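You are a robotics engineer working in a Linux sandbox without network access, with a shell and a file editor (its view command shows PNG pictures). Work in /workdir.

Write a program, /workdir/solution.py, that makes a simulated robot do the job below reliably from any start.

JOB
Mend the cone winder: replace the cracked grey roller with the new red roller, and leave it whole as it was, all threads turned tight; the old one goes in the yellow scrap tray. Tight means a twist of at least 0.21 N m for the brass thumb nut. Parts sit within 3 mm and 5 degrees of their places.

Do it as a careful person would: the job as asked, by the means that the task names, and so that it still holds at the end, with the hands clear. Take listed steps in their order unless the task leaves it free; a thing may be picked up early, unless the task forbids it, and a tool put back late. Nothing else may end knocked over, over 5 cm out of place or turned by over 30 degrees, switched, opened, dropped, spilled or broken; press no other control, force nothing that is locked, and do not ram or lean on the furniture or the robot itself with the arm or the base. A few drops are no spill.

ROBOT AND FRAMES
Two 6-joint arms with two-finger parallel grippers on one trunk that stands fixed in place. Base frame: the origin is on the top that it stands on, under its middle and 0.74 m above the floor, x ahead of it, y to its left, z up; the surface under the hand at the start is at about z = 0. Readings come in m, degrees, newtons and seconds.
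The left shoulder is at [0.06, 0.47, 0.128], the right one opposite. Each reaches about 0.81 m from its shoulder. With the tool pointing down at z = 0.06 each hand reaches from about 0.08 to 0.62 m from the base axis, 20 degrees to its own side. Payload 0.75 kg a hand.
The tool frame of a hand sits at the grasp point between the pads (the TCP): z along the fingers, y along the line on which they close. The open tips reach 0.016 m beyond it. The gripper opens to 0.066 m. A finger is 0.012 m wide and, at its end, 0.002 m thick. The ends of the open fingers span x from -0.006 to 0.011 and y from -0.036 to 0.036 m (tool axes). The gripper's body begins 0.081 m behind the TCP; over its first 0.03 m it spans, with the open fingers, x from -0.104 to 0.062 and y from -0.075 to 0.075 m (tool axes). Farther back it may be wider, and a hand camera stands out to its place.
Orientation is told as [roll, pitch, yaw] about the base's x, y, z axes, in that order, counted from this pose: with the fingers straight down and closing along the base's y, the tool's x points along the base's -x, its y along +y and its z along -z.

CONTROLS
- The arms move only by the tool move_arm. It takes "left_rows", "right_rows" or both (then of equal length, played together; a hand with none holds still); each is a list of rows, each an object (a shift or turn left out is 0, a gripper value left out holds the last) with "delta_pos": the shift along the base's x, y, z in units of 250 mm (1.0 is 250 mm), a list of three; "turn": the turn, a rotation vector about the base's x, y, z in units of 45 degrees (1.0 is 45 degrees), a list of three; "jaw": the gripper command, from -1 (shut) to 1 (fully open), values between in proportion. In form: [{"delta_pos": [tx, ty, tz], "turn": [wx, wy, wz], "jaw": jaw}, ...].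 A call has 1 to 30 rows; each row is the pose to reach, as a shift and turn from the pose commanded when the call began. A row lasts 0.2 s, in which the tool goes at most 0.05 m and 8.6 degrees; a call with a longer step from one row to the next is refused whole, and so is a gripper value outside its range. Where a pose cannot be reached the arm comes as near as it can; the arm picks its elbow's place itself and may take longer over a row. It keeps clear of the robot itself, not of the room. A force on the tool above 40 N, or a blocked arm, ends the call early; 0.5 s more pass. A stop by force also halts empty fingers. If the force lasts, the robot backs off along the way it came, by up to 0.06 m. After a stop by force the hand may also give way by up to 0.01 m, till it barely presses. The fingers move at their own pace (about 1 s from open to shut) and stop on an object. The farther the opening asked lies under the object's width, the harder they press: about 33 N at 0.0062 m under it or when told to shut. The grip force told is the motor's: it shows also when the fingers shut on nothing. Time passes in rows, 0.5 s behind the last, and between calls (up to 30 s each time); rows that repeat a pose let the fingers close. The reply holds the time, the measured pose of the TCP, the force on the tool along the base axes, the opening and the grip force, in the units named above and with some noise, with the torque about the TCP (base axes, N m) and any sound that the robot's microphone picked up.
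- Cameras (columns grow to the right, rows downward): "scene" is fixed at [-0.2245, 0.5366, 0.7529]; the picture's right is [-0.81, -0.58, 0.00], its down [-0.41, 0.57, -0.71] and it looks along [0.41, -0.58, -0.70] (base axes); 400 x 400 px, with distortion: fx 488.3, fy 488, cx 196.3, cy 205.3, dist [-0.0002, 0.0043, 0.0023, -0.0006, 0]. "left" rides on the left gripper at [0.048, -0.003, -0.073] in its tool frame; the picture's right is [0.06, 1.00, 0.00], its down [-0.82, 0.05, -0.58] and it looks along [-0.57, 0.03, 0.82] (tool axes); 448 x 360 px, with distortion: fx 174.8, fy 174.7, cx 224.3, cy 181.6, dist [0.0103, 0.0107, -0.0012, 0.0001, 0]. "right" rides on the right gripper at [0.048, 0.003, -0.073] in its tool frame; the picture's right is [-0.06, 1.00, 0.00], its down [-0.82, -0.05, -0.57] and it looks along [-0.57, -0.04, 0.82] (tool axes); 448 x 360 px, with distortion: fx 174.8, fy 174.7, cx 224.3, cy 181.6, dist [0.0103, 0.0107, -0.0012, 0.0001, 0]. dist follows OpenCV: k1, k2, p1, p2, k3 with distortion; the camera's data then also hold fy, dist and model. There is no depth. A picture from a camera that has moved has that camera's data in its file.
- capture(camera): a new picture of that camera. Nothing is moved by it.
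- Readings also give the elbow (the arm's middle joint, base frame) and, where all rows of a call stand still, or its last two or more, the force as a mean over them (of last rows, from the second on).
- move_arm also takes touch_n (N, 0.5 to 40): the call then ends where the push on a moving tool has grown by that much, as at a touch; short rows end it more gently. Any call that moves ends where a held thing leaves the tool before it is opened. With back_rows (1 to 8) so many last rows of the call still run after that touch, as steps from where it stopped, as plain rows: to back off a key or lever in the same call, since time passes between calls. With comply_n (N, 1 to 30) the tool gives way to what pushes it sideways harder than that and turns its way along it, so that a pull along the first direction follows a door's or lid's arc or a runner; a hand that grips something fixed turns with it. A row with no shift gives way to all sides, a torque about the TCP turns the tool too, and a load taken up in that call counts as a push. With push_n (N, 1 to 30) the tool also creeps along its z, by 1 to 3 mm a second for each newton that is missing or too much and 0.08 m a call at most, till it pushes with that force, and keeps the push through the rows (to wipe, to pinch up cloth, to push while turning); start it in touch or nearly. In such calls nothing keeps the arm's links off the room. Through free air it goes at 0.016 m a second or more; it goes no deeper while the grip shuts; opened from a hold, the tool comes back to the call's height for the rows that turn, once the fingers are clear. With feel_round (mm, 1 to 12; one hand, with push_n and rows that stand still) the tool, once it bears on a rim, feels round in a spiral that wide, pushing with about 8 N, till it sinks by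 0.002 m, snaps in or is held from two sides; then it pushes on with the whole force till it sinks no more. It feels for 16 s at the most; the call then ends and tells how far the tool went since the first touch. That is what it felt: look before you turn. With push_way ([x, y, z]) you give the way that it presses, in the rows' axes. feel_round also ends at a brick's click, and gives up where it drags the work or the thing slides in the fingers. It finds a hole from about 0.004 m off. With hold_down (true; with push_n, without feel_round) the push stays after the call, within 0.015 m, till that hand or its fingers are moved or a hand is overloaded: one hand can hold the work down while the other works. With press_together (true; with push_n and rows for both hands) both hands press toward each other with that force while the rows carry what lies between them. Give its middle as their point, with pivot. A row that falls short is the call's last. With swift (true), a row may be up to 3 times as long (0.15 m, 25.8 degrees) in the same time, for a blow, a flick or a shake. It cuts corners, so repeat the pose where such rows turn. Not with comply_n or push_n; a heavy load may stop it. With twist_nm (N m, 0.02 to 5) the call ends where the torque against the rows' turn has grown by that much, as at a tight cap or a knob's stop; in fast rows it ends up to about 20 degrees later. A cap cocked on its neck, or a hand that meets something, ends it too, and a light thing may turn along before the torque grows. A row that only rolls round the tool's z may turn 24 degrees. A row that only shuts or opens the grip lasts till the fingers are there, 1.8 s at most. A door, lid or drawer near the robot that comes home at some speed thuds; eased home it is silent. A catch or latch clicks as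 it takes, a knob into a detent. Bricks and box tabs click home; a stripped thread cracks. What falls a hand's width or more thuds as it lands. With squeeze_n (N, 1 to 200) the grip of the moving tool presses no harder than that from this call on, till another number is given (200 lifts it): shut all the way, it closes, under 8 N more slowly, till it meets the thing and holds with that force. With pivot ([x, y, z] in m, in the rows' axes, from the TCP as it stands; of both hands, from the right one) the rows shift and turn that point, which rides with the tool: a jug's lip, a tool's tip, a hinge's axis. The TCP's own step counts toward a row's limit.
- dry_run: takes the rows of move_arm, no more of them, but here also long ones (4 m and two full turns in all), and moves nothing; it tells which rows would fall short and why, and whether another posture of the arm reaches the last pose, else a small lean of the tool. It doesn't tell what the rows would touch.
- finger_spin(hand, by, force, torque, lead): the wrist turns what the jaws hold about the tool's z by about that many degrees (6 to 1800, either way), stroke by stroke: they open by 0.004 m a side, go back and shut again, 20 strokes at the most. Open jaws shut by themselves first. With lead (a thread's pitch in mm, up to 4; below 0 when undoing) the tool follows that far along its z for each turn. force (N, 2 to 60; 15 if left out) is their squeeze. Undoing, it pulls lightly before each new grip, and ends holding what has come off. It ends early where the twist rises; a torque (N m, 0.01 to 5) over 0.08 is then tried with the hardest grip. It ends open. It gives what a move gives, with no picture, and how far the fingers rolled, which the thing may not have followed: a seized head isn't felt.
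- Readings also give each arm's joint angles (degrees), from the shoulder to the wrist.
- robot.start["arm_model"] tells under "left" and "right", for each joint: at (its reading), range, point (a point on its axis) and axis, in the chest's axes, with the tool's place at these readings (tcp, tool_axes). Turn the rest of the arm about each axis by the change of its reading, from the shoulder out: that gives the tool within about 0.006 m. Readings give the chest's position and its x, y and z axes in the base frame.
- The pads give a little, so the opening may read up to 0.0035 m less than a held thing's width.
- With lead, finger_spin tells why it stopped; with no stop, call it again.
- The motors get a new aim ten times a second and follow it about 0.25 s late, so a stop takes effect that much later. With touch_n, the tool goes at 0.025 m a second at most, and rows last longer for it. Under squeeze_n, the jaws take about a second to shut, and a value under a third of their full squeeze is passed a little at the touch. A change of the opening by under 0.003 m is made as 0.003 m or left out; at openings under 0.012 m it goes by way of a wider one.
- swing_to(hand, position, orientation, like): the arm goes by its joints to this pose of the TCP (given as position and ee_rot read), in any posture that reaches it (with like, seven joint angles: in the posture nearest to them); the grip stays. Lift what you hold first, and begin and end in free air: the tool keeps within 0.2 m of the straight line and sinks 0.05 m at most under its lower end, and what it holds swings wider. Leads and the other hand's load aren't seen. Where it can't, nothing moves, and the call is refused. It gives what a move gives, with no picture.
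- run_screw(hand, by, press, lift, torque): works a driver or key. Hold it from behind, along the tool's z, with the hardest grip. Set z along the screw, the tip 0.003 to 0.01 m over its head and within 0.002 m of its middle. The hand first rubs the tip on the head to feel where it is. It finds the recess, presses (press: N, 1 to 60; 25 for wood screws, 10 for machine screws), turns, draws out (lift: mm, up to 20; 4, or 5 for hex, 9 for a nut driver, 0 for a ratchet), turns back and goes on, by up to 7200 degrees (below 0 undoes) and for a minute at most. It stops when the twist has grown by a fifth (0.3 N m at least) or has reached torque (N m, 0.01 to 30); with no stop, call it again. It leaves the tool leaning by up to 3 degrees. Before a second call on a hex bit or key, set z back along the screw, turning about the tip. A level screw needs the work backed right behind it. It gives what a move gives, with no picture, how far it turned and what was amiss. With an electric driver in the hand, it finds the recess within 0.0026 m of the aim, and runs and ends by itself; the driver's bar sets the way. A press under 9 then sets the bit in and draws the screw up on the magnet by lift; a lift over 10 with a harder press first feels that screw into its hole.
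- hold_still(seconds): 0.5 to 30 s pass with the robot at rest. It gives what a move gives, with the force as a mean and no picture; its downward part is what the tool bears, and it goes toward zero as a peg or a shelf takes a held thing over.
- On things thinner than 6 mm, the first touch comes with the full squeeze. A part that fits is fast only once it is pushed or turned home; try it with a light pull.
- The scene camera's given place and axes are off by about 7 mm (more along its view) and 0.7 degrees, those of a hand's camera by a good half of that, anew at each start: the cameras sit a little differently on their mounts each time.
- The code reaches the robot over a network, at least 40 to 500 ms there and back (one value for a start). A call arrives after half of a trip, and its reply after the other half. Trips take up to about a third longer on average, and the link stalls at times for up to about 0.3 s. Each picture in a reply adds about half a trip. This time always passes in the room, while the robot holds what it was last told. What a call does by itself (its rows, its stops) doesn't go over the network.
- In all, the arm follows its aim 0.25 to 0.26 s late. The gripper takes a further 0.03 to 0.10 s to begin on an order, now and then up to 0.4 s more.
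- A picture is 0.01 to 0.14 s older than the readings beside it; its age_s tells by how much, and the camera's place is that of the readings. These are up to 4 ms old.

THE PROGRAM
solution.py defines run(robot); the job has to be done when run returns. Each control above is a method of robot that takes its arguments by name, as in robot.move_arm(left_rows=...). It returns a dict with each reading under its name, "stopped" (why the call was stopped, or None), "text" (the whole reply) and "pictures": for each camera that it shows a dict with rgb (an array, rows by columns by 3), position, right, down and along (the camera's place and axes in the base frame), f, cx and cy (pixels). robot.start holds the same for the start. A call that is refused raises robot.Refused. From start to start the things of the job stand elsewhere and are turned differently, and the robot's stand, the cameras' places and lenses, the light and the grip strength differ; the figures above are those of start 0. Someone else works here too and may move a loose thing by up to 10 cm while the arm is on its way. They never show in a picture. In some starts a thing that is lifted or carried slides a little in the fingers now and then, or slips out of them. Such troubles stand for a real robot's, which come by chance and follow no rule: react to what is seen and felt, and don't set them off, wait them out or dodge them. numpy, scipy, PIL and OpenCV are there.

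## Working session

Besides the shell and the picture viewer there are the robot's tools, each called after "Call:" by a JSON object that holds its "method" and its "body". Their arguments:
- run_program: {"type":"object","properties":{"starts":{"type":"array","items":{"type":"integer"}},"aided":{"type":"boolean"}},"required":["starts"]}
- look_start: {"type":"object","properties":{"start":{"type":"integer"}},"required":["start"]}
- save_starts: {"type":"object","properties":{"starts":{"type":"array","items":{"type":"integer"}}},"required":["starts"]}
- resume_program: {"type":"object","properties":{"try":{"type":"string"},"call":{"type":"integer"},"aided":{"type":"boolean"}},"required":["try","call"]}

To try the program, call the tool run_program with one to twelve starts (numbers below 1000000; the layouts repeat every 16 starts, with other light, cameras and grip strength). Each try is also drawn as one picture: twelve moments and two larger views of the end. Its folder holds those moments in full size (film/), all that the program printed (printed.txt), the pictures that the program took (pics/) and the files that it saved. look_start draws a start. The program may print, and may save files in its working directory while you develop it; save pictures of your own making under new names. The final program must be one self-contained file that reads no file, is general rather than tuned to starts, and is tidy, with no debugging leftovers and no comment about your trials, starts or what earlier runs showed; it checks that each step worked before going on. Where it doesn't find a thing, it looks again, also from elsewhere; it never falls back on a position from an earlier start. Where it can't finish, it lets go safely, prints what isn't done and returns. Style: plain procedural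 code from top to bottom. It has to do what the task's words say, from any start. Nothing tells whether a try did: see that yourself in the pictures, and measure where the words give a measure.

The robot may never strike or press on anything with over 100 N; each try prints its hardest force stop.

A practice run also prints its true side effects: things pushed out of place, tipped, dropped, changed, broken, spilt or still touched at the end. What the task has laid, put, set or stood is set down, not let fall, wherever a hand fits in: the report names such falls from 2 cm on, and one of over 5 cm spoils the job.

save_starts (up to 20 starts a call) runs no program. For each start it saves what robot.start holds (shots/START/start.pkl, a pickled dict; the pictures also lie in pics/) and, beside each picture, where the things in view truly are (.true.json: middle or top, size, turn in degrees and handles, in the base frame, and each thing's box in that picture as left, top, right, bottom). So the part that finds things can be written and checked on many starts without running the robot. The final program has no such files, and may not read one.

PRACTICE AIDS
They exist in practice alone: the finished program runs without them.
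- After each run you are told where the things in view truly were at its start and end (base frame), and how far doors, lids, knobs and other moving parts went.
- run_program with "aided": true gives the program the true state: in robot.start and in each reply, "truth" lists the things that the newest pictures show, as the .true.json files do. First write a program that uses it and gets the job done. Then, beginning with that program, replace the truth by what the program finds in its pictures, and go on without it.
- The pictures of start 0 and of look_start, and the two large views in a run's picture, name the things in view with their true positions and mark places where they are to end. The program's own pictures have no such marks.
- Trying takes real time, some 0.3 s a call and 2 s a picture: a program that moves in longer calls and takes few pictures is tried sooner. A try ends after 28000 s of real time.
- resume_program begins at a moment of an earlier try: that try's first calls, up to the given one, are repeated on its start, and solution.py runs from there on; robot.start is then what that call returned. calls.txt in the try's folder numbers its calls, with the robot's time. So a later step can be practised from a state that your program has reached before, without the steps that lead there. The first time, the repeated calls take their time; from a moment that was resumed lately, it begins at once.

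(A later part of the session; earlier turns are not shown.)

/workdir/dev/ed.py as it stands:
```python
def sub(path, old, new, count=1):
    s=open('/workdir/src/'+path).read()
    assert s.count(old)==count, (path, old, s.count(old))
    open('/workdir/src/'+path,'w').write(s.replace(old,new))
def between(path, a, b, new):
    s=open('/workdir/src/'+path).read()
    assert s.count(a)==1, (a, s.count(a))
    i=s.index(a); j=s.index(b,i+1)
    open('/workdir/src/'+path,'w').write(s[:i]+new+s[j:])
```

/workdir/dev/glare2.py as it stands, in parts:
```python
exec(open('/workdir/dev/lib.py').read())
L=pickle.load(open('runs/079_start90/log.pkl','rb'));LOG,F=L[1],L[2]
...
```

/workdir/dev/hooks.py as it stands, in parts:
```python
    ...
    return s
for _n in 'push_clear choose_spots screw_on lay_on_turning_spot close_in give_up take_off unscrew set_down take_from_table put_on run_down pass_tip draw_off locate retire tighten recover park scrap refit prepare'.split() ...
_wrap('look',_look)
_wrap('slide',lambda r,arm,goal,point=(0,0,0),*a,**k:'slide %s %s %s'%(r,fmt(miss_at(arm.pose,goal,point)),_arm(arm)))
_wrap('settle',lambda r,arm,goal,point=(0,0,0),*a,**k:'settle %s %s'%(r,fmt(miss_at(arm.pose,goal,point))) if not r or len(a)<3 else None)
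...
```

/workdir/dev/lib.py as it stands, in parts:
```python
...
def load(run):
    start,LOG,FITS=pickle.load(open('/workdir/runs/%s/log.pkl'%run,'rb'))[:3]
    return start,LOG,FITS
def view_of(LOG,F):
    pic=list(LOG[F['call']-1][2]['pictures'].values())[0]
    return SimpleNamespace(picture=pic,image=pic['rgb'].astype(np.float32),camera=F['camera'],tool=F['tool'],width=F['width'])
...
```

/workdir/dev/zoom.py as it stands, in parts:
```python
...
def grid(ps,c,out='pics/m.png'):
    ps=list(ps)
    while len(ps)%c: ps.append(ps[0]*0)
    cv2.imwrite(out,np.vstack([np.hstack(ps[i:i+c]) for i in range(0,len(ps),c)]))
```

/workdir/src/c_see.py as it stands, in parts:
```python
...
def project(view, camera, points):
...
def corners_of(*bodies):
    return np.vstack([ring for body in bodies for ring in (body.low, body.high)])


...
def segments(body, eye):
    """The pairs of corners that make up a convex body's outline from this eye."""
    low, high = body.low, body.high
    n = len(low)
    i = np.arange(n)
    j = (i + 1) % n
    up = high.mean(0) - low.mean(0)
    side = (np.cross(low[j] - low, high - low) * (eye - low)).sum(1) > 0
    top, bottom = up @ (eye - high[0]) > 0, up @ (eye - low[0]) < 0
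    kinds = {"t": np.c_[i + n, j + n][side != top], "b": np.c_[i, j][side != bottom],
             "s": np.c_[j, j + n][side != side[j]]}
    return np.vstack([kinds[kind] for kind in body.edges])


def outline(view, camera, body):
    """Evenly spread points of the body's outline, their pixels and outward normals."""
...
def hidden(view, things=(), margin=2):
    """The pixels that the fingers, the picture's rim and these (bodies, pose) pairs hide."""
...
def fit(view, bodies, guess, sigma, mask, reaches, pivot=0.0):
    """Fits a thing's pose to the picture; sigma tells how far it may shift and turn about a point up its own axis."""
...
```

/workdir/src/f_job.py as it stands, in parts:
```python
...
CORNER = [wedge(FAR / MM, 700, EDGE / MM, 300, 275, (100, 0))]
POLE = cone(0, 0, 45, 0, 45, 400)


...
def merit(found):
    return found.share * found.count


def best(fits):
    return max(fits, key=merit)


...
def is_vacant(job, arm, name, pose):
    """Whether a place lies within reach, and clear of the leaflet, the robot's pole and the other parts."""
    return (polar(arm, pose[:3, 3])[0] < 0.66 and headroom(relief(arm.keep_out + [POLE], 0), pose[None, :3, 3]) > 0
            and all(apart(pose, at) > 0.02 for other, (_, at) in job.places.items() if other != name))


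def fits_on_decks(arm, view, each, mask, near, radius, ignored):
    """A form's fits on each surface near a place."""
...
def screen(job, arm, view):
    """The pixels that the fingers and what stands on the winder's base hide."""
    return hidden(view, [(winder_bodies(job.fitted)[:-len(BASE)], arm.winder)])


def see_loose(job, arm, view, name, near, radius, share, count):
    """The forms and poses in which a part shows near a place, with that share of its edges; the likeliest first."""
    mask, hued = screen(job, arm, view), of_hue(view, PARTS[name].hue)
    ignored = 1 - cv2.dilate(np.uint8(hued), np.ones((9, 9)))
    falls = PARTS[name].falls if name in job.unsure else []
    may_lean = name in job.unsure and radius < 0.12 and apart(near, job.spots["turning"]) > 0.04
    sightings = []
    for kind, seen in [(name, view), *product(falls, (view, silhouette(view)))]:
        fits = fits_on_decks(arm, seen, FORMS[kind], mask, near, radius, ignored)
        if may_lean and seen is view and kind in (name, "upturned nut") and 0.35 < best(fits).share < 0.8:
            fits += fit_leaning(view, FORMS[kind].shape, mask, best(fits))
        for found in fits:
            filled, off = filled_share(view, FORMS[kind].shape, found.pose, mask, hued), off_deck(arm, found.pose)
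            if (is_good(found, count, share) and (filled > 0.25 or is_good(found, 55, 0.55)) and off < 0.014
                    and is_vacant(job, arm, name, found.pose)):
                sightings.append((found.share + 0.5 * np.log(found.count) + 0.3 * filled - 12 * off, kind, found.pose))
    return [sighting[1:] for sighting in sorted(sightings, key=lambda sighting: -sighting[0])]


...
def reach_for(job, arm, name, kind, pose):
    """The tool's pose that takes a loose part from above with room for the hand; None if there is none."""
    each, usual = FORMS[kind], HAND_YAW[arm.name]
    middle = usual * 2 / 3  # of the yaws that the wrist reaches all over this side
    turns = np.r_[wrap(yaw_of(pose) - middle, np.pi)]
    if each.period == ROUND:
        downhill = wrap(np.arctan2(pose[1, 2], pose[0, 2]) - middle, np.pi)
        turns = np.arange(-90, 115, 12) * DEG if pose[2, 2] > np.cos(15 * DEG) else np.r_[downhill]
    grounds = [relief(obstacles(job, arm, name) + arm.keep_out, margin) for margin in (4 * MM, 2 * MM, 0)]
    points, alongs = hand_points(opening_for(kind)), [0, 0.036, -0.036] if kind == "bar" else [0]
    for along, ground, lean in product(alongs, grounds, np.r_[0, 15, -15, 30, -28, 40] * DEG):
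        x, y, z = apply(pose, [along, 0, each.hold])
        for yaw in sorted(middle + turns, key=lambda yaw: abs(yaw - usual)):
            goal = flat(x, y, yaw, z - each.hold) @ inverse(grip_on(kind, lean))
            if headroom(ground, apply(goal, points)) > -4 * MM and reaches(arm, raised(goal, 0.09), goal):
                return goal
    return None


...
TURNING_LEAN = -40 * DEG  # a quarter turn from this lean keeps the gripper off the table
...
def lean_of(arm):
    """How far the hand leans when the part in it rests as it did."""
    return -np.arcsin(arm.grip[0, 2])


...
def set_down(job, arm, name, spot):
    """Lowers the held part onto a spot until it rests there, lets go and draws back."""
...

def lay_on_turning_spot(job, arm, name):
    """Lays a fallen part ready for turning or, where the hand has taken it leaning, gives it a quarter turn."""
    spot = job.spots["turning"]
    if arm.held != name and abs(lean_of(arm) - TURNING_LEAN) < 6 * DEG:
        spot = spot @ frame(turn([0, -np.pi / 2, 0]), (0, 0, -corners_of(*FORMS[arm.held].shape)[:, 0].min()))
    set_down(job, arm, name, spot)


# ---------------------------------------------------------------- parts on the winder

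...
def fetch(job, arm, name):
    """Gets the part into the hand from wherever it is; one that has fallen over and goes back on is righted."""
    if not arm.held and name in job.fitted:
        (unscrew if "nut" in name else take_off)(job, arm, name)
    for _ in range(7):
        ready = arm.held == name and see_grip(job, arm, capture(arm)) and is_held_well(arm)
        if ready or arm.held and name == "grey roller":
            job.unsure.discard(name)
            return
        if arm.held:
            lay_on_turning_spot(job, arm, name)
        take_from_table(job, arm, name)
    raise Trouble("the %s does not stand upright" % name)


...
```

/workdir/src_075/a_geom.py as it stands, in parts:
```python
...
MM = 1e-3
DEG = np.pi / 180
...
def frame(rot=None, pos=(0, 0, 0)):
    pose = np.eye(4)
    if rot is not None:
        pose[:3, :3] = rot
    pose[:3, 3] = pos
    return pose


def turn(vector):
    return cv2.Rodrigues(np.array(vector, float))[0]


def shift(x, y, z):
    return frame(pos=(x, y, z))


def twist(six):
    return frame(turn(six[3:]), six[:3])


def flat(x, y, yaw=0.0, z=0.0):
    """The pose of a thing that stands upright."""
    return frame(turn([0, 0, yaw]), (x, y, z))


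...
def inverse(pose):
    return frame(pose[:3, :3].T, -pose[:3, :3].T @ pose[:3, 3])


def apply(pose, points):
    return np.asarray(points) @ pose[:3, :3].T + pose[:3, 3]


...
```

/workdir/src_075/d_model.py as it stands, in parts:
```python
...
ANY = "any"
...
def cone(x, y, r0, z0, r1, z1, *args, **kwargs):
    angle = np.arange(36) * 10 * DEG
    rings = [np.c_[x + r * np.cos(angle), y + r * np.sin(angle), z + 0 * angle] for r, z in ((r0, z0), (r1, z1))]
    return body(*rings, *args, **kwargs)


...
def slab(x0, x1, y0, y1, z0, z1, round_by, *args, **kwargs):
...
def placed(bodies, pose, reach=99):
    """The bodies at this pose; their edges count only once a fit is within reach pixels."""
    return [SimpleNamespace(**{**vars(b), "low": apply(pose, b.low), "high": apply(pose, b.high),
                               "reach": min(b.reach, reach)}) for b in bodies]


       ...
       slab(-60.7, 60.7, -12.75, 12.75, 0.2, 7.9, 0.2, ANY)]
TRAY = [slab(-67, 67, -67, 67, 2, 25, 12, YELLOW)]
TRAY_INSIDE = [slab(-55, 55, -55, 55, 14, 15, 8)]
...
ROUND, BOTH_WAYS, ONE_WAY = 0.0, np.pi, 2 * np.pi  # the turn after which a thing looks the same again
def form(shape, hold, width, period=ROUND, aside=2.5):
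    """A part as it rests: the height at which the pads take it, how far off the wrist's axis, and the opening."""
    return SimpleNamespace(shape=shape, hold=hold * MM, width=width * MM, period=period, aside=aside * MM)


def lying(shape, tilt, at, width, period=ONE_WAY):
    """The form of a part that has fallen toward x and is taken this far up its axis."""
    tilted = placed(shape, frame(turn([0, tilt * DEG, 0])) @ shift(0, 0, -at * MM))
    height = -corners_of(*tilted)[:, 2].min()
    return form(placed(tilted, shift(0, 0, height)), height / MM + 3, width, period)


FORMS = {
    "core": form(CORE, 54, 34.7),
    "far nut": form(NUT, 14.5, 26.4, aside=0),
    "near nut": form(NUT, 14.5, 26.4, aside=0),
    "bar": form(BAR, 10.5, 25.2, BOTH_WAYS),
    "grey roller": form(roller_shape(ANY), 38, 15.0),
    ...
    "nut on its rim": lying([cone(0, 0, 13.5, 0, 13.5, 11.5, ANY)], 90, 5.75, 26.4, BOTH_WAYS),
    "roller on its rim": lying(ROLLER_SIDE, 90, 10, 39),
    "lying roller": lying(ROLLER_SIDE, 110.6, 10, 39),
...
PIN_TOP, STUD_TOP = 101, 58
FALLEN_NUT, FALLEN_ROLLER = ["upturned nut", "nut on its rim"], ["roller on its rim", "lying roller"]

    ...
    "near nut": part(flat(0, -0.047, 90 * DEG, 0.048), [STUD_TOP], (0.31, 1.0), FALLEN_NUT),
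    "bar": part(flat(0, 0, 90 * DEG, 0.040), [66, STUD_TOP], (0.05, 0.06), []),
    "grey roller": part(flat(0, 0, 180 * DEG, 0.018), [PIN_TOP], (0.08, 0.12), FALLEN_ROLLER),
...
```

View /workdir/pics/m.png

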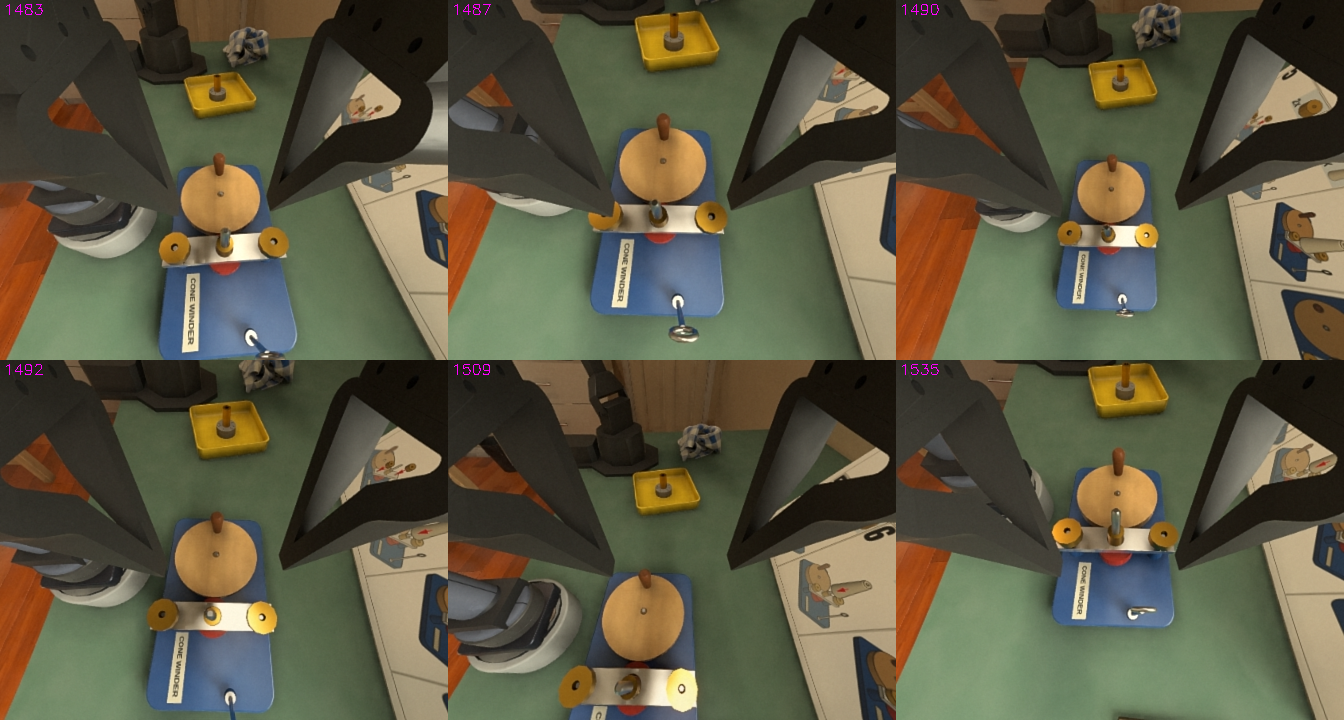

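```bash
cd /workdir; python3 - <<'E'
exec(open('dev/ed.py').read())
sub('d_model.py','''TRAY = [slab(-67''','''BAR_ON_EDGE = [slab(-60.7, 60.7, -3.85, 3.85, 25.48, 25.5, 0.2, ANY, hides=False),
               slab(-60.7, 60.7, -3.85, 3.85, 0.2, 25.5, 0.2, ANY, "bs")]
TRAY = [slab(-67''')
sub('d_model.py','''    "roller on its rim": lying(''','''    "bar on its edge": form(BAR_ON_EDGE, 25, 7.5, BOTH_WAYS),
    "roller on its rim": lying(''')
sub('d_model.py','''(0.05, 0.06), []),''','''(0.05, 0.06), ["bar on its edge"]),''')
sub('f_job.py','''kind in (name, "upturned nut") and 0.35''','''kind in (name, *STANDING) and 0.35''')
sub('d_model.py','''FALLEN_NUT, FALLEN_ROLLER =''','''STANDING = ["upturned nut", "bar on its edge"]  # the fallen forms that don't roll
FALLEN_NUT, FALLEN_ROLLER =''')
sub('f_job.py','''if kind == "bar" else [0]''','''if name == "bar" else [0]''')
between('f_job.py','def lay_on_turning_spot(','# ---------------------------------------------------------------- parts on the winder','''def lay_for_righting(job, arm, name):
    """Lays a fallen part ready for turning or, where the hand has taken it leaning, gives it a quarter turn."""
    spot = job.spots["turning"]
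    if arm.held == "bar on its edge":  # let go at a slant, it tips over
        spot = job.spots[name] @ frame(turn([30 * DEG, 0, 0]), (0, 0, 2 * MM))
    elif arm.held != name and abs(lean_of(arm) - TURNING_LEAN) < 6 * DEG:
        spot = spot @ frame(turn([0, -np.pi / 2, 0]), (0, 0, -corners_of(*FORMS[arm.held].shape)[:, 0].min()))
    set_down(job, arm, name, spot)


''')
sub('f_job.py','lay_on_turning_spot','lay_for_righting')
sub('f_job.py','''POLE = cone(0, 0, 45, 0, 45, 400)
''','''STANDS = [cone(0, 0, 45, 0, 45, 400), cone(60, 470, 95, 0, 55, 130), cone(60, -470, 95, 0, 55, 130)]  # the robot's
''')
sub('f_job.py','arm.keep_out + [POLE]','arm.keep_out + STANDS',2)
sub('f_job.py',"the robot's pole and","the robot's stands and")
E
sed -i 's/lay_on_turning_spot/lay_for_righting/' dev/hooks.py
cat > dev/loose.py <<'E'
# loose.py RUN name call:x:y:radius ... -> re-runs see_loose on logged pictures and draws the best sighting
exec(open('/workdir/dev/lib.py').read())
import time
L=pickle.load(open('runs/%s/log.pkl'%sys.argv[1],'rb'));LOG,F=L[1],L[2];name=sys.argv[2];ps=[]
for a in sys.argv[3:]:
    c,x,y,r=map(int,a.split(':'))
    d=[s for s in L[3] if s[0]<=c][-1][2];job=SimpleNamespace(**{'tray':[],**d});arm=SimpleNamespace(**d['left' if name=='grey roller' else 'right'])
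    v=view_of(LOG,[f for f in F if f['call']==c][0]);t=time.time()
    s=see_loose(job,arm,v,name,flat(x*MM,y*MM),r*MM,*((0.5,15) if r<100 else (0.4,10)))
    print(c,'%.1fs'%(time.time()-t),'; '.join('%s %s %s'%(k,(p[:3,3]*1e3).round(),Rotation.from_matrix(p[:3,:3]).as_euler('xyz',degrees=True).round()) for k,p in s[:2]))
    im=cv2.resize(np.uint8(v.image[:,:,::-1]),None,fx=2,fy=2)
    if s:
        k,p=s[0]
        for b in FORMS[k].shape:
            uv=outline(v,inverse(p)@v.camera,b)[1]
            for q in uv: cv2.circle(im,tuple((2*q+0.5).astype(int)),1,(255,0,255),-1)
    c0=project(v,v.camera,np.array([x,y,10])*MM if not s else s[0][1][:3,3])*2;x0,y0=np.clip(c0-[210,180],0,[896-420,720-360]).astype(int)
    im=np.ascontiguousarray(im[y0:y0+360,x0:x0+420][::-1,::-1]);cv2.putText(im,str(c),(3,14),0,0.5,(255,0,255));ps.append(im)
grid(ps,3)
E
python3 dev/loose.py 079_start89 bar 756:190:-180:220 758:205:-35:24 760:211:-27:24 785:203:-28:24 792:190:-50:220 794:215:-20:24; cp pics/m.png pics/m1.png;python3 dev/loose.py 079_start95 bar 610:238:-452:220 618:200:-373:24 625:203:-364:24 637:203:-364:24 641:184:-365:24 644:190:-300:220; python3 - <<'E'
import pickle
L=pickle.load(open('/workdir/runs/079_start95/log.pkl','rb'))
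for c in (633,685): print(L[1][c-1][2]['right_gripper_width'])
E
```

```text
756 1.5s bar on its edge [215. -38.  14.] [ 0. -0. 57.]; bar on its edge [212. -35.   2.] [ 0. -0. 57.]
758 3.3s bar [209. -29.  22.] [ 54. -10.  52.]; bar on its edge [220. -44.  11.] [-5. -0. 51.]
760 2.4s bar on its edge [216. -41.   9.] [-0. -0. 52.]; bar on its edge [225. -29.  10.] [-0. -0. 52.]
785 3.1s bar on its edge [194. -22.  14.] [  8. -12.  53.]; bar [212. -15.  15.] [ 0. -0. 53.]
792 1.5s bar [237.  15.  14.] [-0.  0. 53.]
794 3.3s bar on its edge [209. -33.  15.] [ 6.  0. 54.]; bar on its edge [211. -28.   2.] [ 6.  0. 54.]
610 1.4s bar on its edge [ 206. -365.    2.] [ 1. -0. 83.]; bar on its edge [ 206. -360.   -0.] [ 1. -0. 84.]
618 2.3s bar on its edge [ 191. -364.   11.] [41.  3. 83.]; bar [ 199. -367.   -7.] [-0.  0. 83.]
625 1.7s bar on its edge [ 185. -393.    6.] [81.  1. 83.]; bar [ 202. -361.    2.] [-0.  0. 83.]
637 1.6s bar on its edge [ 195. -364.    6.] [ 2. -0. 82.]; bar on its edge [ 194. -376.    4.] [ 2. -0. 82.]
641 1.7s bar on its edge [ 196. -388.    4.] [-6.  0. 82.]; bar on its edge [ 200. -362.    3.] [-6.  0. 83.]
644 1.5s bar on its edge [ 195. -365.    4.] [ 1. -0. 82.]; bar [ 188. -356.    2.] [ 0.  0. 81.]
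0.0076
0.0076
```

View /workdir/pics/m1.png

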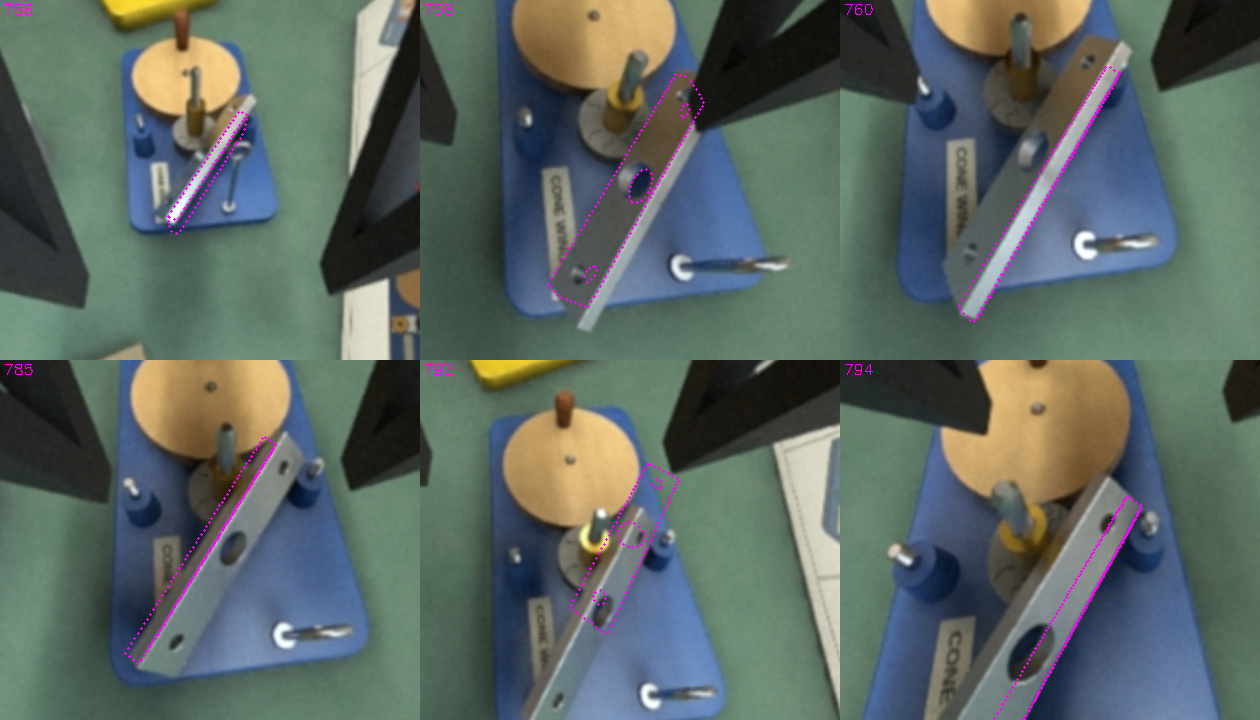

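View /workdir/pics/m.png

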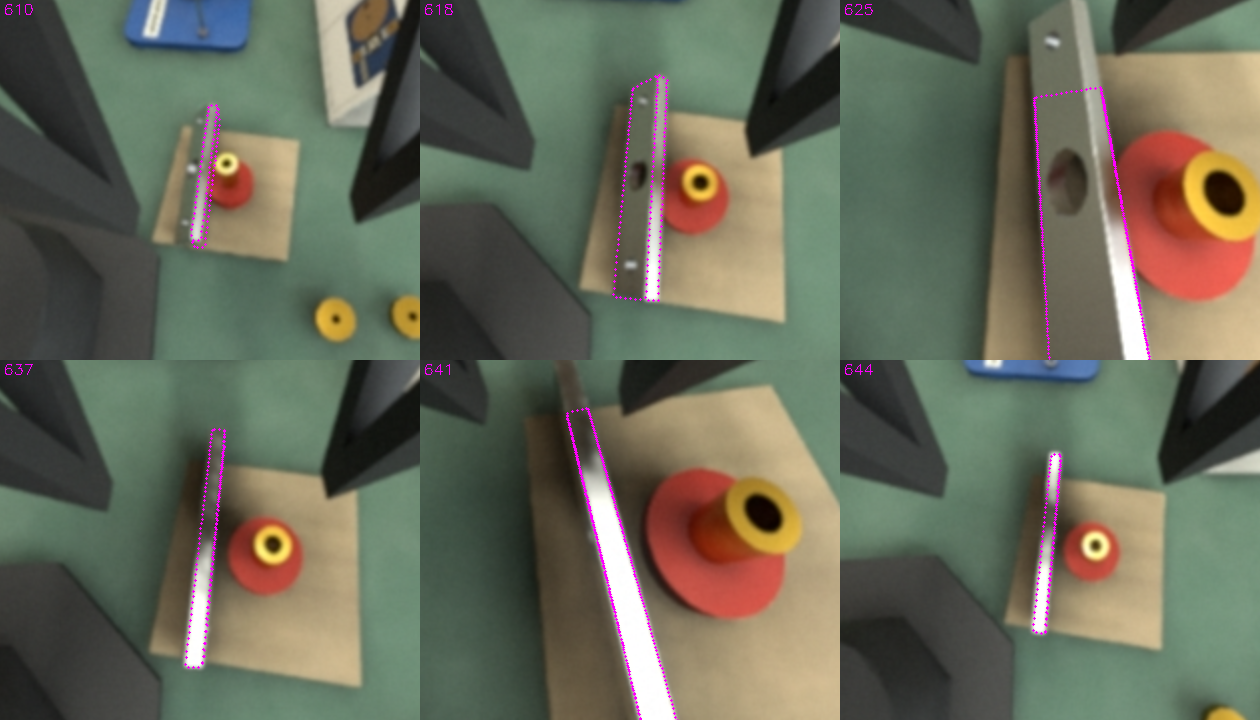

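```bash
cd /workdir; python3 - <<'E'
exec(open('dev/ed.py').read())
sub('c_see.py','''    """The pairs of corners that make up a convex body's outline from this eye."""''','''    """The pairs of corners that make up a convex body's edges from this eye.

    Kinds: its outline at the top, bottom and sides; the ridge round the end that faces the eye, or all of that end.
    """''')
sub('c_see.py','''    kinds = {"t": np.c_[i + n, j + n][side != top], "b": np.c_[i, j][side != bottom],
             "s": np.c_[j, j + n][side != side[j]]}
''','''    end = np.c_[i, j] + (0 if bottom else n)
    kinds = {"t": np.c_[i + n, j + n][side != top], "b": np.c_[i, j][side != bottom],
             "s": np.c_[j, j + n][side != side[j]], "r": end[side & (top | bottom)], "e": end}
''')
between('d_model.py','BAR_ON_EDGE =','TRAY = [slab','''BAR_SIDE = [cone(x, 0, r, 0, r, 8, ANY, "e", 3, False) for x, r in ((0, 8.8), (47, 3.8), (-47, 3.8))] + [
    slab(-60.7, 60.7, -12.75, 12.75, 0.2, 7.9, 0.2, ANY, "tbsr")]
''')
sub('d_model.py','form(BAR_ON_EDGE, 25, 7.5, BOTH_WAYS)','form(placed(BAR_SIDE, frame(turn([np.pi / 2, 0, 0]), (0, 4 * MM, 12.75 * MM))), 25, 7.6,\n                            BOTH_WAYS)')
E
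cat > dev/lean2.py <<'E'
exec(open('/workdir/dev/lib.py').read())
import time
ps=[]
for run,c,x,y in [('079_start89',758,205,-35),('079_start89',760,211,-27),('079_start89',785,203,-28),('079_start89',794,215,-20),('079_start89',766,200,-40),('079_start89',789,200,-30),('079_start95',618,200,-373),('079_start95',625,203,-364),('079_start95',641,190,-365)]:
    L=pickle.load(open('runs/%s/log.pkl'%run,'rb'));LOG,F=L[1],L[2]
    d=[s for s in L[3] if s[0]<=c][-1][2];job=SimpleNamespace(**{'tray':[],**d});arm=SimpleNamespace(**d['right'])
    v=view_of(LOG,[f for f in F if f['call']==c][0]);t=time.time();mask=hidden(v) if len(sys.argv)>1 else screen(job,arm,v)
    each=FORMS['bar on its edge']
    rough=best(fits_on_decks(arm,v,each,mask,flat(x*MM,y*MM),0.024,0))
    res=[]
    pv=shift(0,0,0.013)
    for roll,pitch,side,along in product(np.arange(-60,61,20),(-14,0,14),(-8,0,8),(0,)):
        st=rough.pose@pv@twist([along*MM,side*MM,0,0,pitch*DEG,0])@twist([0,0,0,roll*DEG,0,0])@inverse(pv)
        res.append((fit(v,each.shape,st,np.r_[[12*MM]*2,8*MM,[12*DEG]*2,6*DEG],mask,(10,7,5,3,3,2,2),0.013),(roll,pitch,side)))
    res.sort(key=lambda r:-merit(r[0]))
    print(c,'%.1fs'%(time.time()-t),'rough %.2f/%d'%(rough.share,rough.count),(apply(rough.pose,[0,0,0.013])*1e3).round())
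    for r,s in res[:4]: print('    %.2f/%d'%(r.share,r.count),(apply(r.pose,[0,0,0.013])*1e3).round(),Rotation.from_matrix(r.pose[:3,:3]).as_euler('xyz',degrees=True).round(),np.array(s))
    p=res[0][0].pose
    im=cv2.resize(np.uint8(v.image[:,:,::-1]),None,fx=2,fy=2)
    for b in each.shape:
        for q in outline(v,inverse(p)@v.camera,b)[1]: cv2.circle(im,tuple((2*q+0.5).astype(int)),1,(255,0,255),-1)
    c0=project(v,v.camera,p[:3,3])*2;x0,y0=np.clip(c0-[210,180],0,[896-420,720-360]).astype(int)
    im=np.ascontiguousarray(im[y0:y0+360,x0:x0+420][::-1,::-1]);cv2.putText(im,str(c),(3,14),0,0.5,(255,0,255));ps.append(im)
grid(ps,3)
E
python3 dev/lean2.py
```

```text
758 2.2s rough 0.71/111 [220. -43.  24.]
    0.85/135 [210. -36.  42.] [ 43. -15.  52.] [ 60 -14   8]
    0.85/134 [210. -35.  42.] [ 43. -14.  52.] [60  0  8]
    0.84/134 [210. -36.  42.] [ 43. -15.  52.] [ 40 -14   0]
    0.84/133 [210. -36.  42.] [ 43. -15.  52.] [ 40 -14   8]
760 2.3s rough 0.78/111 [214. -42.  11.]
    0.88/176 [210. -36.  41.] [ 44. -15.  52.] [ 60 -14   8]
    0.88/175 [210. -36.  41.] [ 44. -15.  52.] [ 40 -14   8]
    0.88/172 [211. -35.  41.] [ 44. -13.  52.] [60  0  8]
    0.87/172 [210. -36.  40.] [ 44. -15.  52.] [ 20 -14   8]
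785 2.0s rough 0.63/93 [227. -10.  16.]
    0.72/105 [228. -21.  12.] [ 3.  4. 53.] [ 0  0 -8]
    0.72/102 [226. -11.  14.] [ 3.  6. 53.] [-20   0  -8]
    0.74/99 [229.  -8.  15.] [ 3. 16. 53.] [ 0 14  0]
    0.73/99 [228.  -8.  14.] [ 3. 15. 53.] [-20  14  -8]
794 2.2s rough 0.59/135 [215. -43.  41.]
    0.85/187 [215. -41.  36.] [  6. -11.  53.] [ 40 -14   0]
    0.77/183 [214. -43.  40.] [ 6. -3. 53.] [40  0  0]
    0.66/192 [219. -53.  48.] [-84.  12.  55.] [-60  14  -8]
    0.63/187 [220. -52.  50.] [-84.  11.  55.] [-40  14  -8]
766 2.3s rough 0.49/124 [216. -58.  26.]
    0.53/184 [207. -58.  24.] [-28. -11.  51.] [-20 -14   8]
    0.56/154 [220. -62.  27.] [-66. -17.  53.] [-60 -14  -8]
    0.55/156 [215. -58.  28.] [ -4. -12.  51.] [  0 -14   0]
    0.58/141 [223. -58.  32.] [-68. -10.  51.] [-60   0  -8]
789 2.3s rough 0.80/228 [193. -48.  45.]
    0.87/264 [179. -65.  55.] [-10.  -9.  52.] [20  0  0]
    0.76/276 [174. -69.  54.] [ -3. -10.  52.] [0 0 0]
    0.76/275 [172. -71.  53.] [ -3. -11.  52.] [ 20 -14   0]
    0.73/261 [180. -56.  58.] [ 9. -9. 52.] [20  0  8]
618 1.8s rough 0.66/78 [ 207. -366.   15.]
    0.85/152 [ 199. -365.   19.] [41.  0. 83.] [40  0  8]
    0.85/152 [ 199. -365.   18.] [41. -1. 83.] [ 60 -14   0]
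    0.85/152 [ 199. -365.   18.] [41. -1. 83.] [ 60 -14   8]
    0.85/151 [ 199. -365.   19.] [41.  0. 83.] [20  0  0]
625 2.1s rough 0.68/195 [ 213. -357.    5.]
    0.89/299 [ 200. -365.   21.] [40.  1. 83.] [20  0  8]
    0.88/295 [ 200. -365.   21.] [40.  1. 83.] [ 20 -14   8]
    0.88/295 [ 200. -365.   21.] [40.  1. 83.] [ 40 -14   8]
    0.88/295 [ 200. -365.   21.] [40.  1. 83.] [40  0  8]
641 2.3s rough 0.84/304 [ 195. -387.   16.]
    0.87/383 [ 185. -378.   27.] [-87.  15.  80.] [-60 -14   8]
    0.87/382 [ 185. -378.   27.] [-87.  16.  80.] [-60   0   8]
    0.86/381 [ 185. -378.   27.] [-87.  16.  80.] [-40 -14   8]
    0.87/380 [ 185. -377.   27.] [-87.  16.  80.] [-40   0   8]
```

View /workdir/pics/m.png

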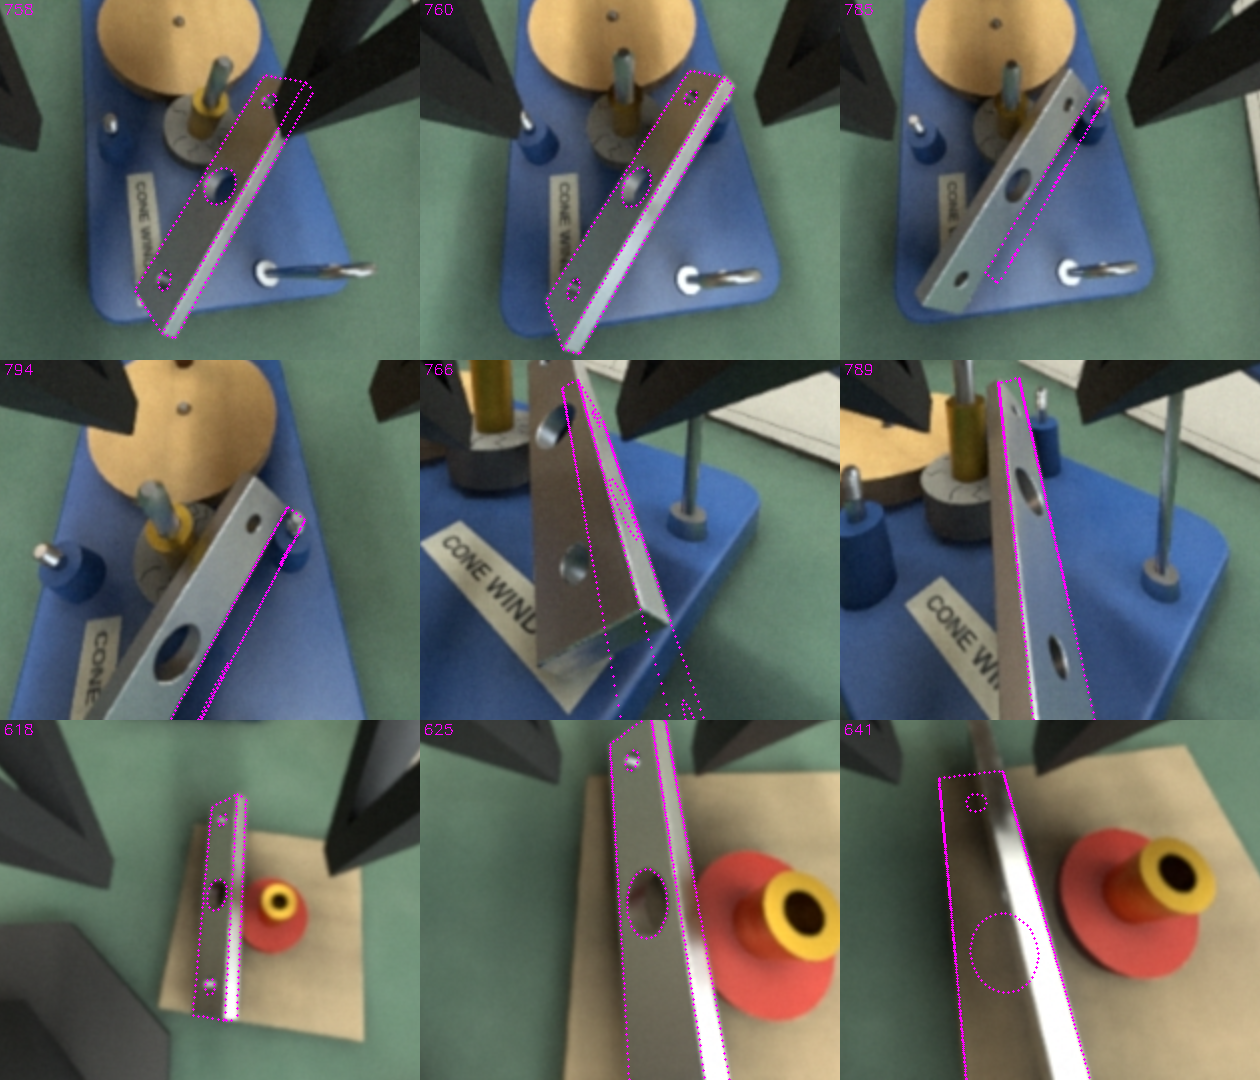

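```bash
cd /workdir && wc -l src/*.py && cat src/d_model.py
```

```text
   96 src/a_geom.py
  276 src/b_arm.py
  265 src/c_see.py
  174 src/d_model.py
   61 src/e_cal.py
  990 src/f_job.py
 1862 total
# ---------------------------------------------------------------- shapes, in mm
# The winder's frame lies on the table under the roller's pin, its x toward the yarn guide, its y along the bar.

ANY = "any"
BLUE = (0.0, -1.0, 1.0)
WARM = (0.7, 0.0, -0.7)
RED = (0.7, -0.7, 0.0)
YELLOW = (0.4, 0.3, -0.7)
DARK = (-0.3, -0.3, -0.3)


def body(low, high, tone=None, edges="tbs", reach=99, hides=True):
    """A convex body between two rings of corners; one without a tone only hides what lies behind it."""
    return SimpleNamespace(low=low * MM, high=high * MM, tone=tone, edges=edges, reach=reach, hides=hides)


def cone(x, y, r0, z0, r1, z1, *args, **kwargs):
    angle = np.arange(36) * 10 * DEG
    rings = [np.c_[x + r * np.cos(angle), y + r * np.sin(angle), z + 0 * angle] for r, z in ((r0, z0), (r1, z1))]
    return body(*rings, *args, **kwargs)


def rim(x, y, r, z, tone, reach=99):
    return cone(x, y, r, z - 0.02, r, z, tone, "tb", reach, False)


def slab(x0, x1, y0, y1, z0, z1, round_by, *args, **kwargs):
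    r = round_by
    corners = []
    for k, centre in enumerate([(x1 - r, y1 - r), (x0 + r, y1 - r), (x0 + r, y0 + r), (x1 - r, y0 + r)]):
        angle = (k + np.linspace(0, 1, 7 if r > 3 else 2)) * np.pi / 2
        corners.append(centre + r * np.c_[np.cos(angle), np.sin(angle)])
    corners = np.vstack(corners)
    return body(*[np.c_[corners, np.full(len(corners), z)] for z in (z0, z1)], *args, **kwargs)


def wedge(x0, x1, y0, y1, z, inward, tone=None):
    """A body that stands on a rectangle, and whose two faces toward -x and +x lean inward by so much."""
    return body(*[np.array([[x1 - b, y1, h], [x0 + a, y1, h], [x0 + a, y0, h], [x1 - b, y0, h]])
                  for a, b, h in ((0, 0, 0), (*inward, z))], tone)


def placed(bodies, pose, reach=99):
    """The bodies at this pose; their edges count only once a fit is within reach pixels."""
    return [SimpleNamespace(**{**vars(b), "low": apply(pose, b.low), "high": apply(pose, b.high),
                               "reach": min(b.reach, reach)}) for b in bodies]


def roller_shape(tone):
    return [rim(0, 0, 4.35, 48, DARK, 5), rim(0, 0, 8, 48, ANY, 5), cone(0, 0, 8, 16, 8, 48, ANY, "s", 3),
            cone(0, 0, 20, 0, 20, 16, tone)]


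CORE = [rim(0, 0, 4.55, 85, DARK, 5), rim(0, 0, 11.55, 85, ANY), cone(0, 0, 23, 0, 13.2, 83, ANY, "sb")]
NUT = [rim(0, 0, 3.35, 15, DARK, 3), rim(0, 0, 13.75, 15, ANY), cone(0, 0, 13.75, 3.5, 13.75, 15, ANY, "b", 2)]
UPTURNED_NUT = [NUT[0], cone(0, 0, 8, 11.5, 8, 15, DARK, "b", 3)] + placed(NUT[1:], shift(0, 0, -3.5 * MM))
ROLLER_SIDE = [cone(0, 0, 20, 0, 20, 16, ANY), cone(0, 0, 8, 16, 8, 48, ANY, "ts")]
BAR = [rim(0, 0, 8.8, 8, ANY, 3), rim(47, 0, 3.8, 8, ANY, 2), rim(-47, 0, 3.8, 8, ANY, 2),
       slab(-60.7, 60.7, -12.75, 12.75, 0.2, 7.9, 0.2, ANY)]
BAR_SIDE = [cone(x, 0, r, 0, r, 8, ANY, "e", 3, False) for x, r in ((0, 8.8), (47, 3.8), (-47, 3.8))] + [
    slab(-60.7, 60.7, -12.75, 12.75, 0.2, 7.9, 0.2, ANY, "tbsr")]
TRAY = [slab(-67, 67, -67, 67, 2, 25, 12, YELLOW)]
TRAY_INSIDE = [slab(-55, 55, -55, 55, 14, 15, 8)]
LEAFLET = [wedge(-96.5, 96.5, -210, 210, 265, (96, 96), ANY)]
AROUND_LEAFLET = [wedge(-106, 250, -245, 245, 275, (100, 0))]
GUIDE = [slab(69, 73, 11, 33, 82, 103, 1), cone(71, 22, 2, 19, 2, 85), cone(71, 22, 6, 14, 6, 19)]
BASE = [cone(0, 47, 9, 14, 8, 40), cone(0, -47, 9, 14, 8, 40), cone(-110, 0, 7, 32, 7, 68),
        cone(-73, 0, 52, 28.4, 52, 31.5, WARM), slab(16.35, 76.3, -42.05, -28.05, 13.98, 14, 0.1, WARM, hides=False),
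        slab(-137, 81.7, -64.25, 64.25, 3.9, 13.05, 15.6, BLUE)]

# A finger's gripping face: x of its two long edges at the tip, how they spread behind it, and the tip's z.
FINGER = SimpleNamespace(far=-2.5 * MM, near=8.2 * MM, spread=0.303, tip=17.5 * MM, back=0.7 * MM, taper=0.06)


ROUND, BOTH_WAYS, ONE_WAY = 0.0, np.pi, 2 * np.pi  # the turn after which a thing looks the same again


def form(shape, hold, width, period=ROUND, aside=2.5):
    """A part as it rests: the height at which the pads take it, how far off the wrist's axis, and the opening."""
    return SimpleNamespace(shape=shape, hold=hold * MM, width=width * MM, period=period, aside=aside * MM)


def lying(shape, tilt, at, width, period=ONE_WAY):
    """The form of a part that has fallen toward x and is taken this far up its axis."""
    tilted = placed(shape, frame(turn([0, tilt * DEG, 0])) @ shift(0, 0, -at * MM))
    height = -corners_of(*tilted)[:, 2].min()
    return form(placed(tilted, shift(0, 0, height)), height / MM + 3, width, period)


FORMS = {
    "core": form(CORE, 54, 34.7),
    "far nut": form(NUT, 14.5, 26.4, aside=0),
    "near nut": form(NUT, 14.5, 26.4, aside=0),
    "bar": form(BAR, 10.5, 25.2, BOTH_WAYS),
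    "grey roller": form(roller_shape(ANY), 38, 15.0),
    "red roller": form(roller_shape(RED), 38, 15.0),
    "lying core": lying([cone(0, 0, 23, 0, 13, 85, ANY)], 96.7, 45, 36.5),
    "upturned nut": form(UPTURNED_NUT, 13, 26.4),
    "nut on its rim": lying([cone(0, 0, 13.5, 0, 13.5, 11.5, ANY)], 90, 5.75, 26.4, BOTH_WAYS),
    "bar on its edge": form(placed(BAR_SIDE, frame(turn([np.pi / 2, 0, 0]), (0, 4 * MM, 12.75 * MM))), 25, 7.6,
                            BOTH_WAYS),
    "roller on its rim": lying(ROLLER_SIDE, 90, 10, 39),
    "lying roller": lying(ROLLER_SIDE, 110.6, 10, 39),
}


def part(seat, tips, hue, falls):
    return SimpleNamespace(seat=seat, tips=np.array(tips) * MM, hue=hue, falls=falls)


PIN_TOP, STUD_TOP = 101, 58
STANDING = ["upturned nut", "bar on its edge"]  # the fallen forms that don't roll
FALLEN_NUT, FALLEN_ROLLER = ["upturned nut", "nut on its rim"], ["roller on its rim", "lying roller"]

# Each part: its foot's place on the winder (turned as the hand comes), the heights of the tips that it has to pass on
# its way down, its hue, and the forms that it may have after a fall.
PARTS = {
    "core": part(flat(0, 0, 180 * DEG, 0.056), [PIN_TOP, 66], (0.05, 0.08), ["lying core"]),
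    "far nut": part(flat(0, 0.047, 90 * DEG, 0.048), [STUD_TOP], (0.31, 1.0), FALLEN_NUT),
    "near nut": part(flat(0, -0.047, 90 * DEG, 0.048), [STUD_TOP], (0.31, 1.0), FALLEN_NUT),
    "bar": part(flat(0, 0, 90 * DEG, 0.040), [66, STUD_TOP], (0.05, 0.06), ["bar on its edge"]),
    "grey roller": part(flat(0, 0, 180 * DEG, 0.018), [PIN_TOP], (0.08, 0.12), FALLEN_ROLLER),
    "red roller": part(flat(0, 0, 180 * DEG, 0.018), [PIN_TOP], (1.0, 0.25), FALLEN_ROLLER),
}
PAD = (0, 0, 0.008)  # the middle of the pads' grip, in the tool's frame
TIPS = np.array([(FINGER.far + FINGER.near) / 2, 0, FINGER.tip])


def grip_on(name, lean=0.0):
    """The pose in the tool's frame in which a form is taken."""
    return inverse(shift(0, 0, FORMS[name].hold) @ down(0, lean) @ shift(-FORMS[name].aside, 0, -PAD[2]))


def winder_bodies(fitted, before=None, reach=0):
    """The winder with parts at these lifts over their seats, front to back; with before, only what hides that part."""
    roller = any("roller" in name for name in fitted)
    posts = [cone(0, y, 3, 48 if "bar" in fitted else 40, 3, STUD_TOP) for y in (47, -47)]
    pin = [cone(0, 0, 4, 66, 4, PIN_TOP), cone(0, 0, 8, 48, 8, 66)] if roller else [cone(0, 0, 4, 18, 4, PIN_TOP)]
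    bodies = list(GUIDE)
    for name, each in PARTS.items():
        bodies += {"far nut": pin, "bar": posts}.get(name, [])
        if name == before:
            return bodies
        if name in fitted:
            bodies += placed(FORMS[name].shape, raised(each.seat, fitted[name]), reach)
    return bodies + BASE


def finger_hulls(width):
    def section(side, z, x0, x1, thick):
        return [[x, side * (width / 2 + y * MM), z * MM] for x in (x0 * MM, x1 * MM) for y in (0, thick)]

    hulls = []
    for side in (-1, 1):
        hulls.append(np.array(section(side, 17.5, -2.5, 9, 3) + section(side, -50, -23, 30, 33)))
        hulls.append(np.array(section(side, -45, -21, 36, 36) + section(side, -66, -42, 36, 36)))
    return hulls


def finger_edges(width):
    """Points on the edges of both gripping faces, and the edges' directions."""
    f = FINGER
    points, tangents = [], []
    for side in (-1, 1):
        far, near = np.linspace(3, 58, 22) * MM, np.linspace(3, 38, 16) * MM
        across = f.far + (f.near - f.far) * np.linspace(0.2, 0.8, 6)
        for x, behind, tangent in [(f.far - f.spread * far, far, [-f.spread, 0, -1]),
                                   (f.near + f.spread * near, near, [-f.spread, 0, 1]),
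                                   (across, 0 * across, [-1, 0, 0])]:
            points.append(np.c_[x, side * (width / 2 + f.back + f.taper * behind), f.tip - behind])
            tangents.append(np.tile(side * np.array(tangent), (len(x), 1)))
    return np.vstack(points), np.vstack(tangents)
```

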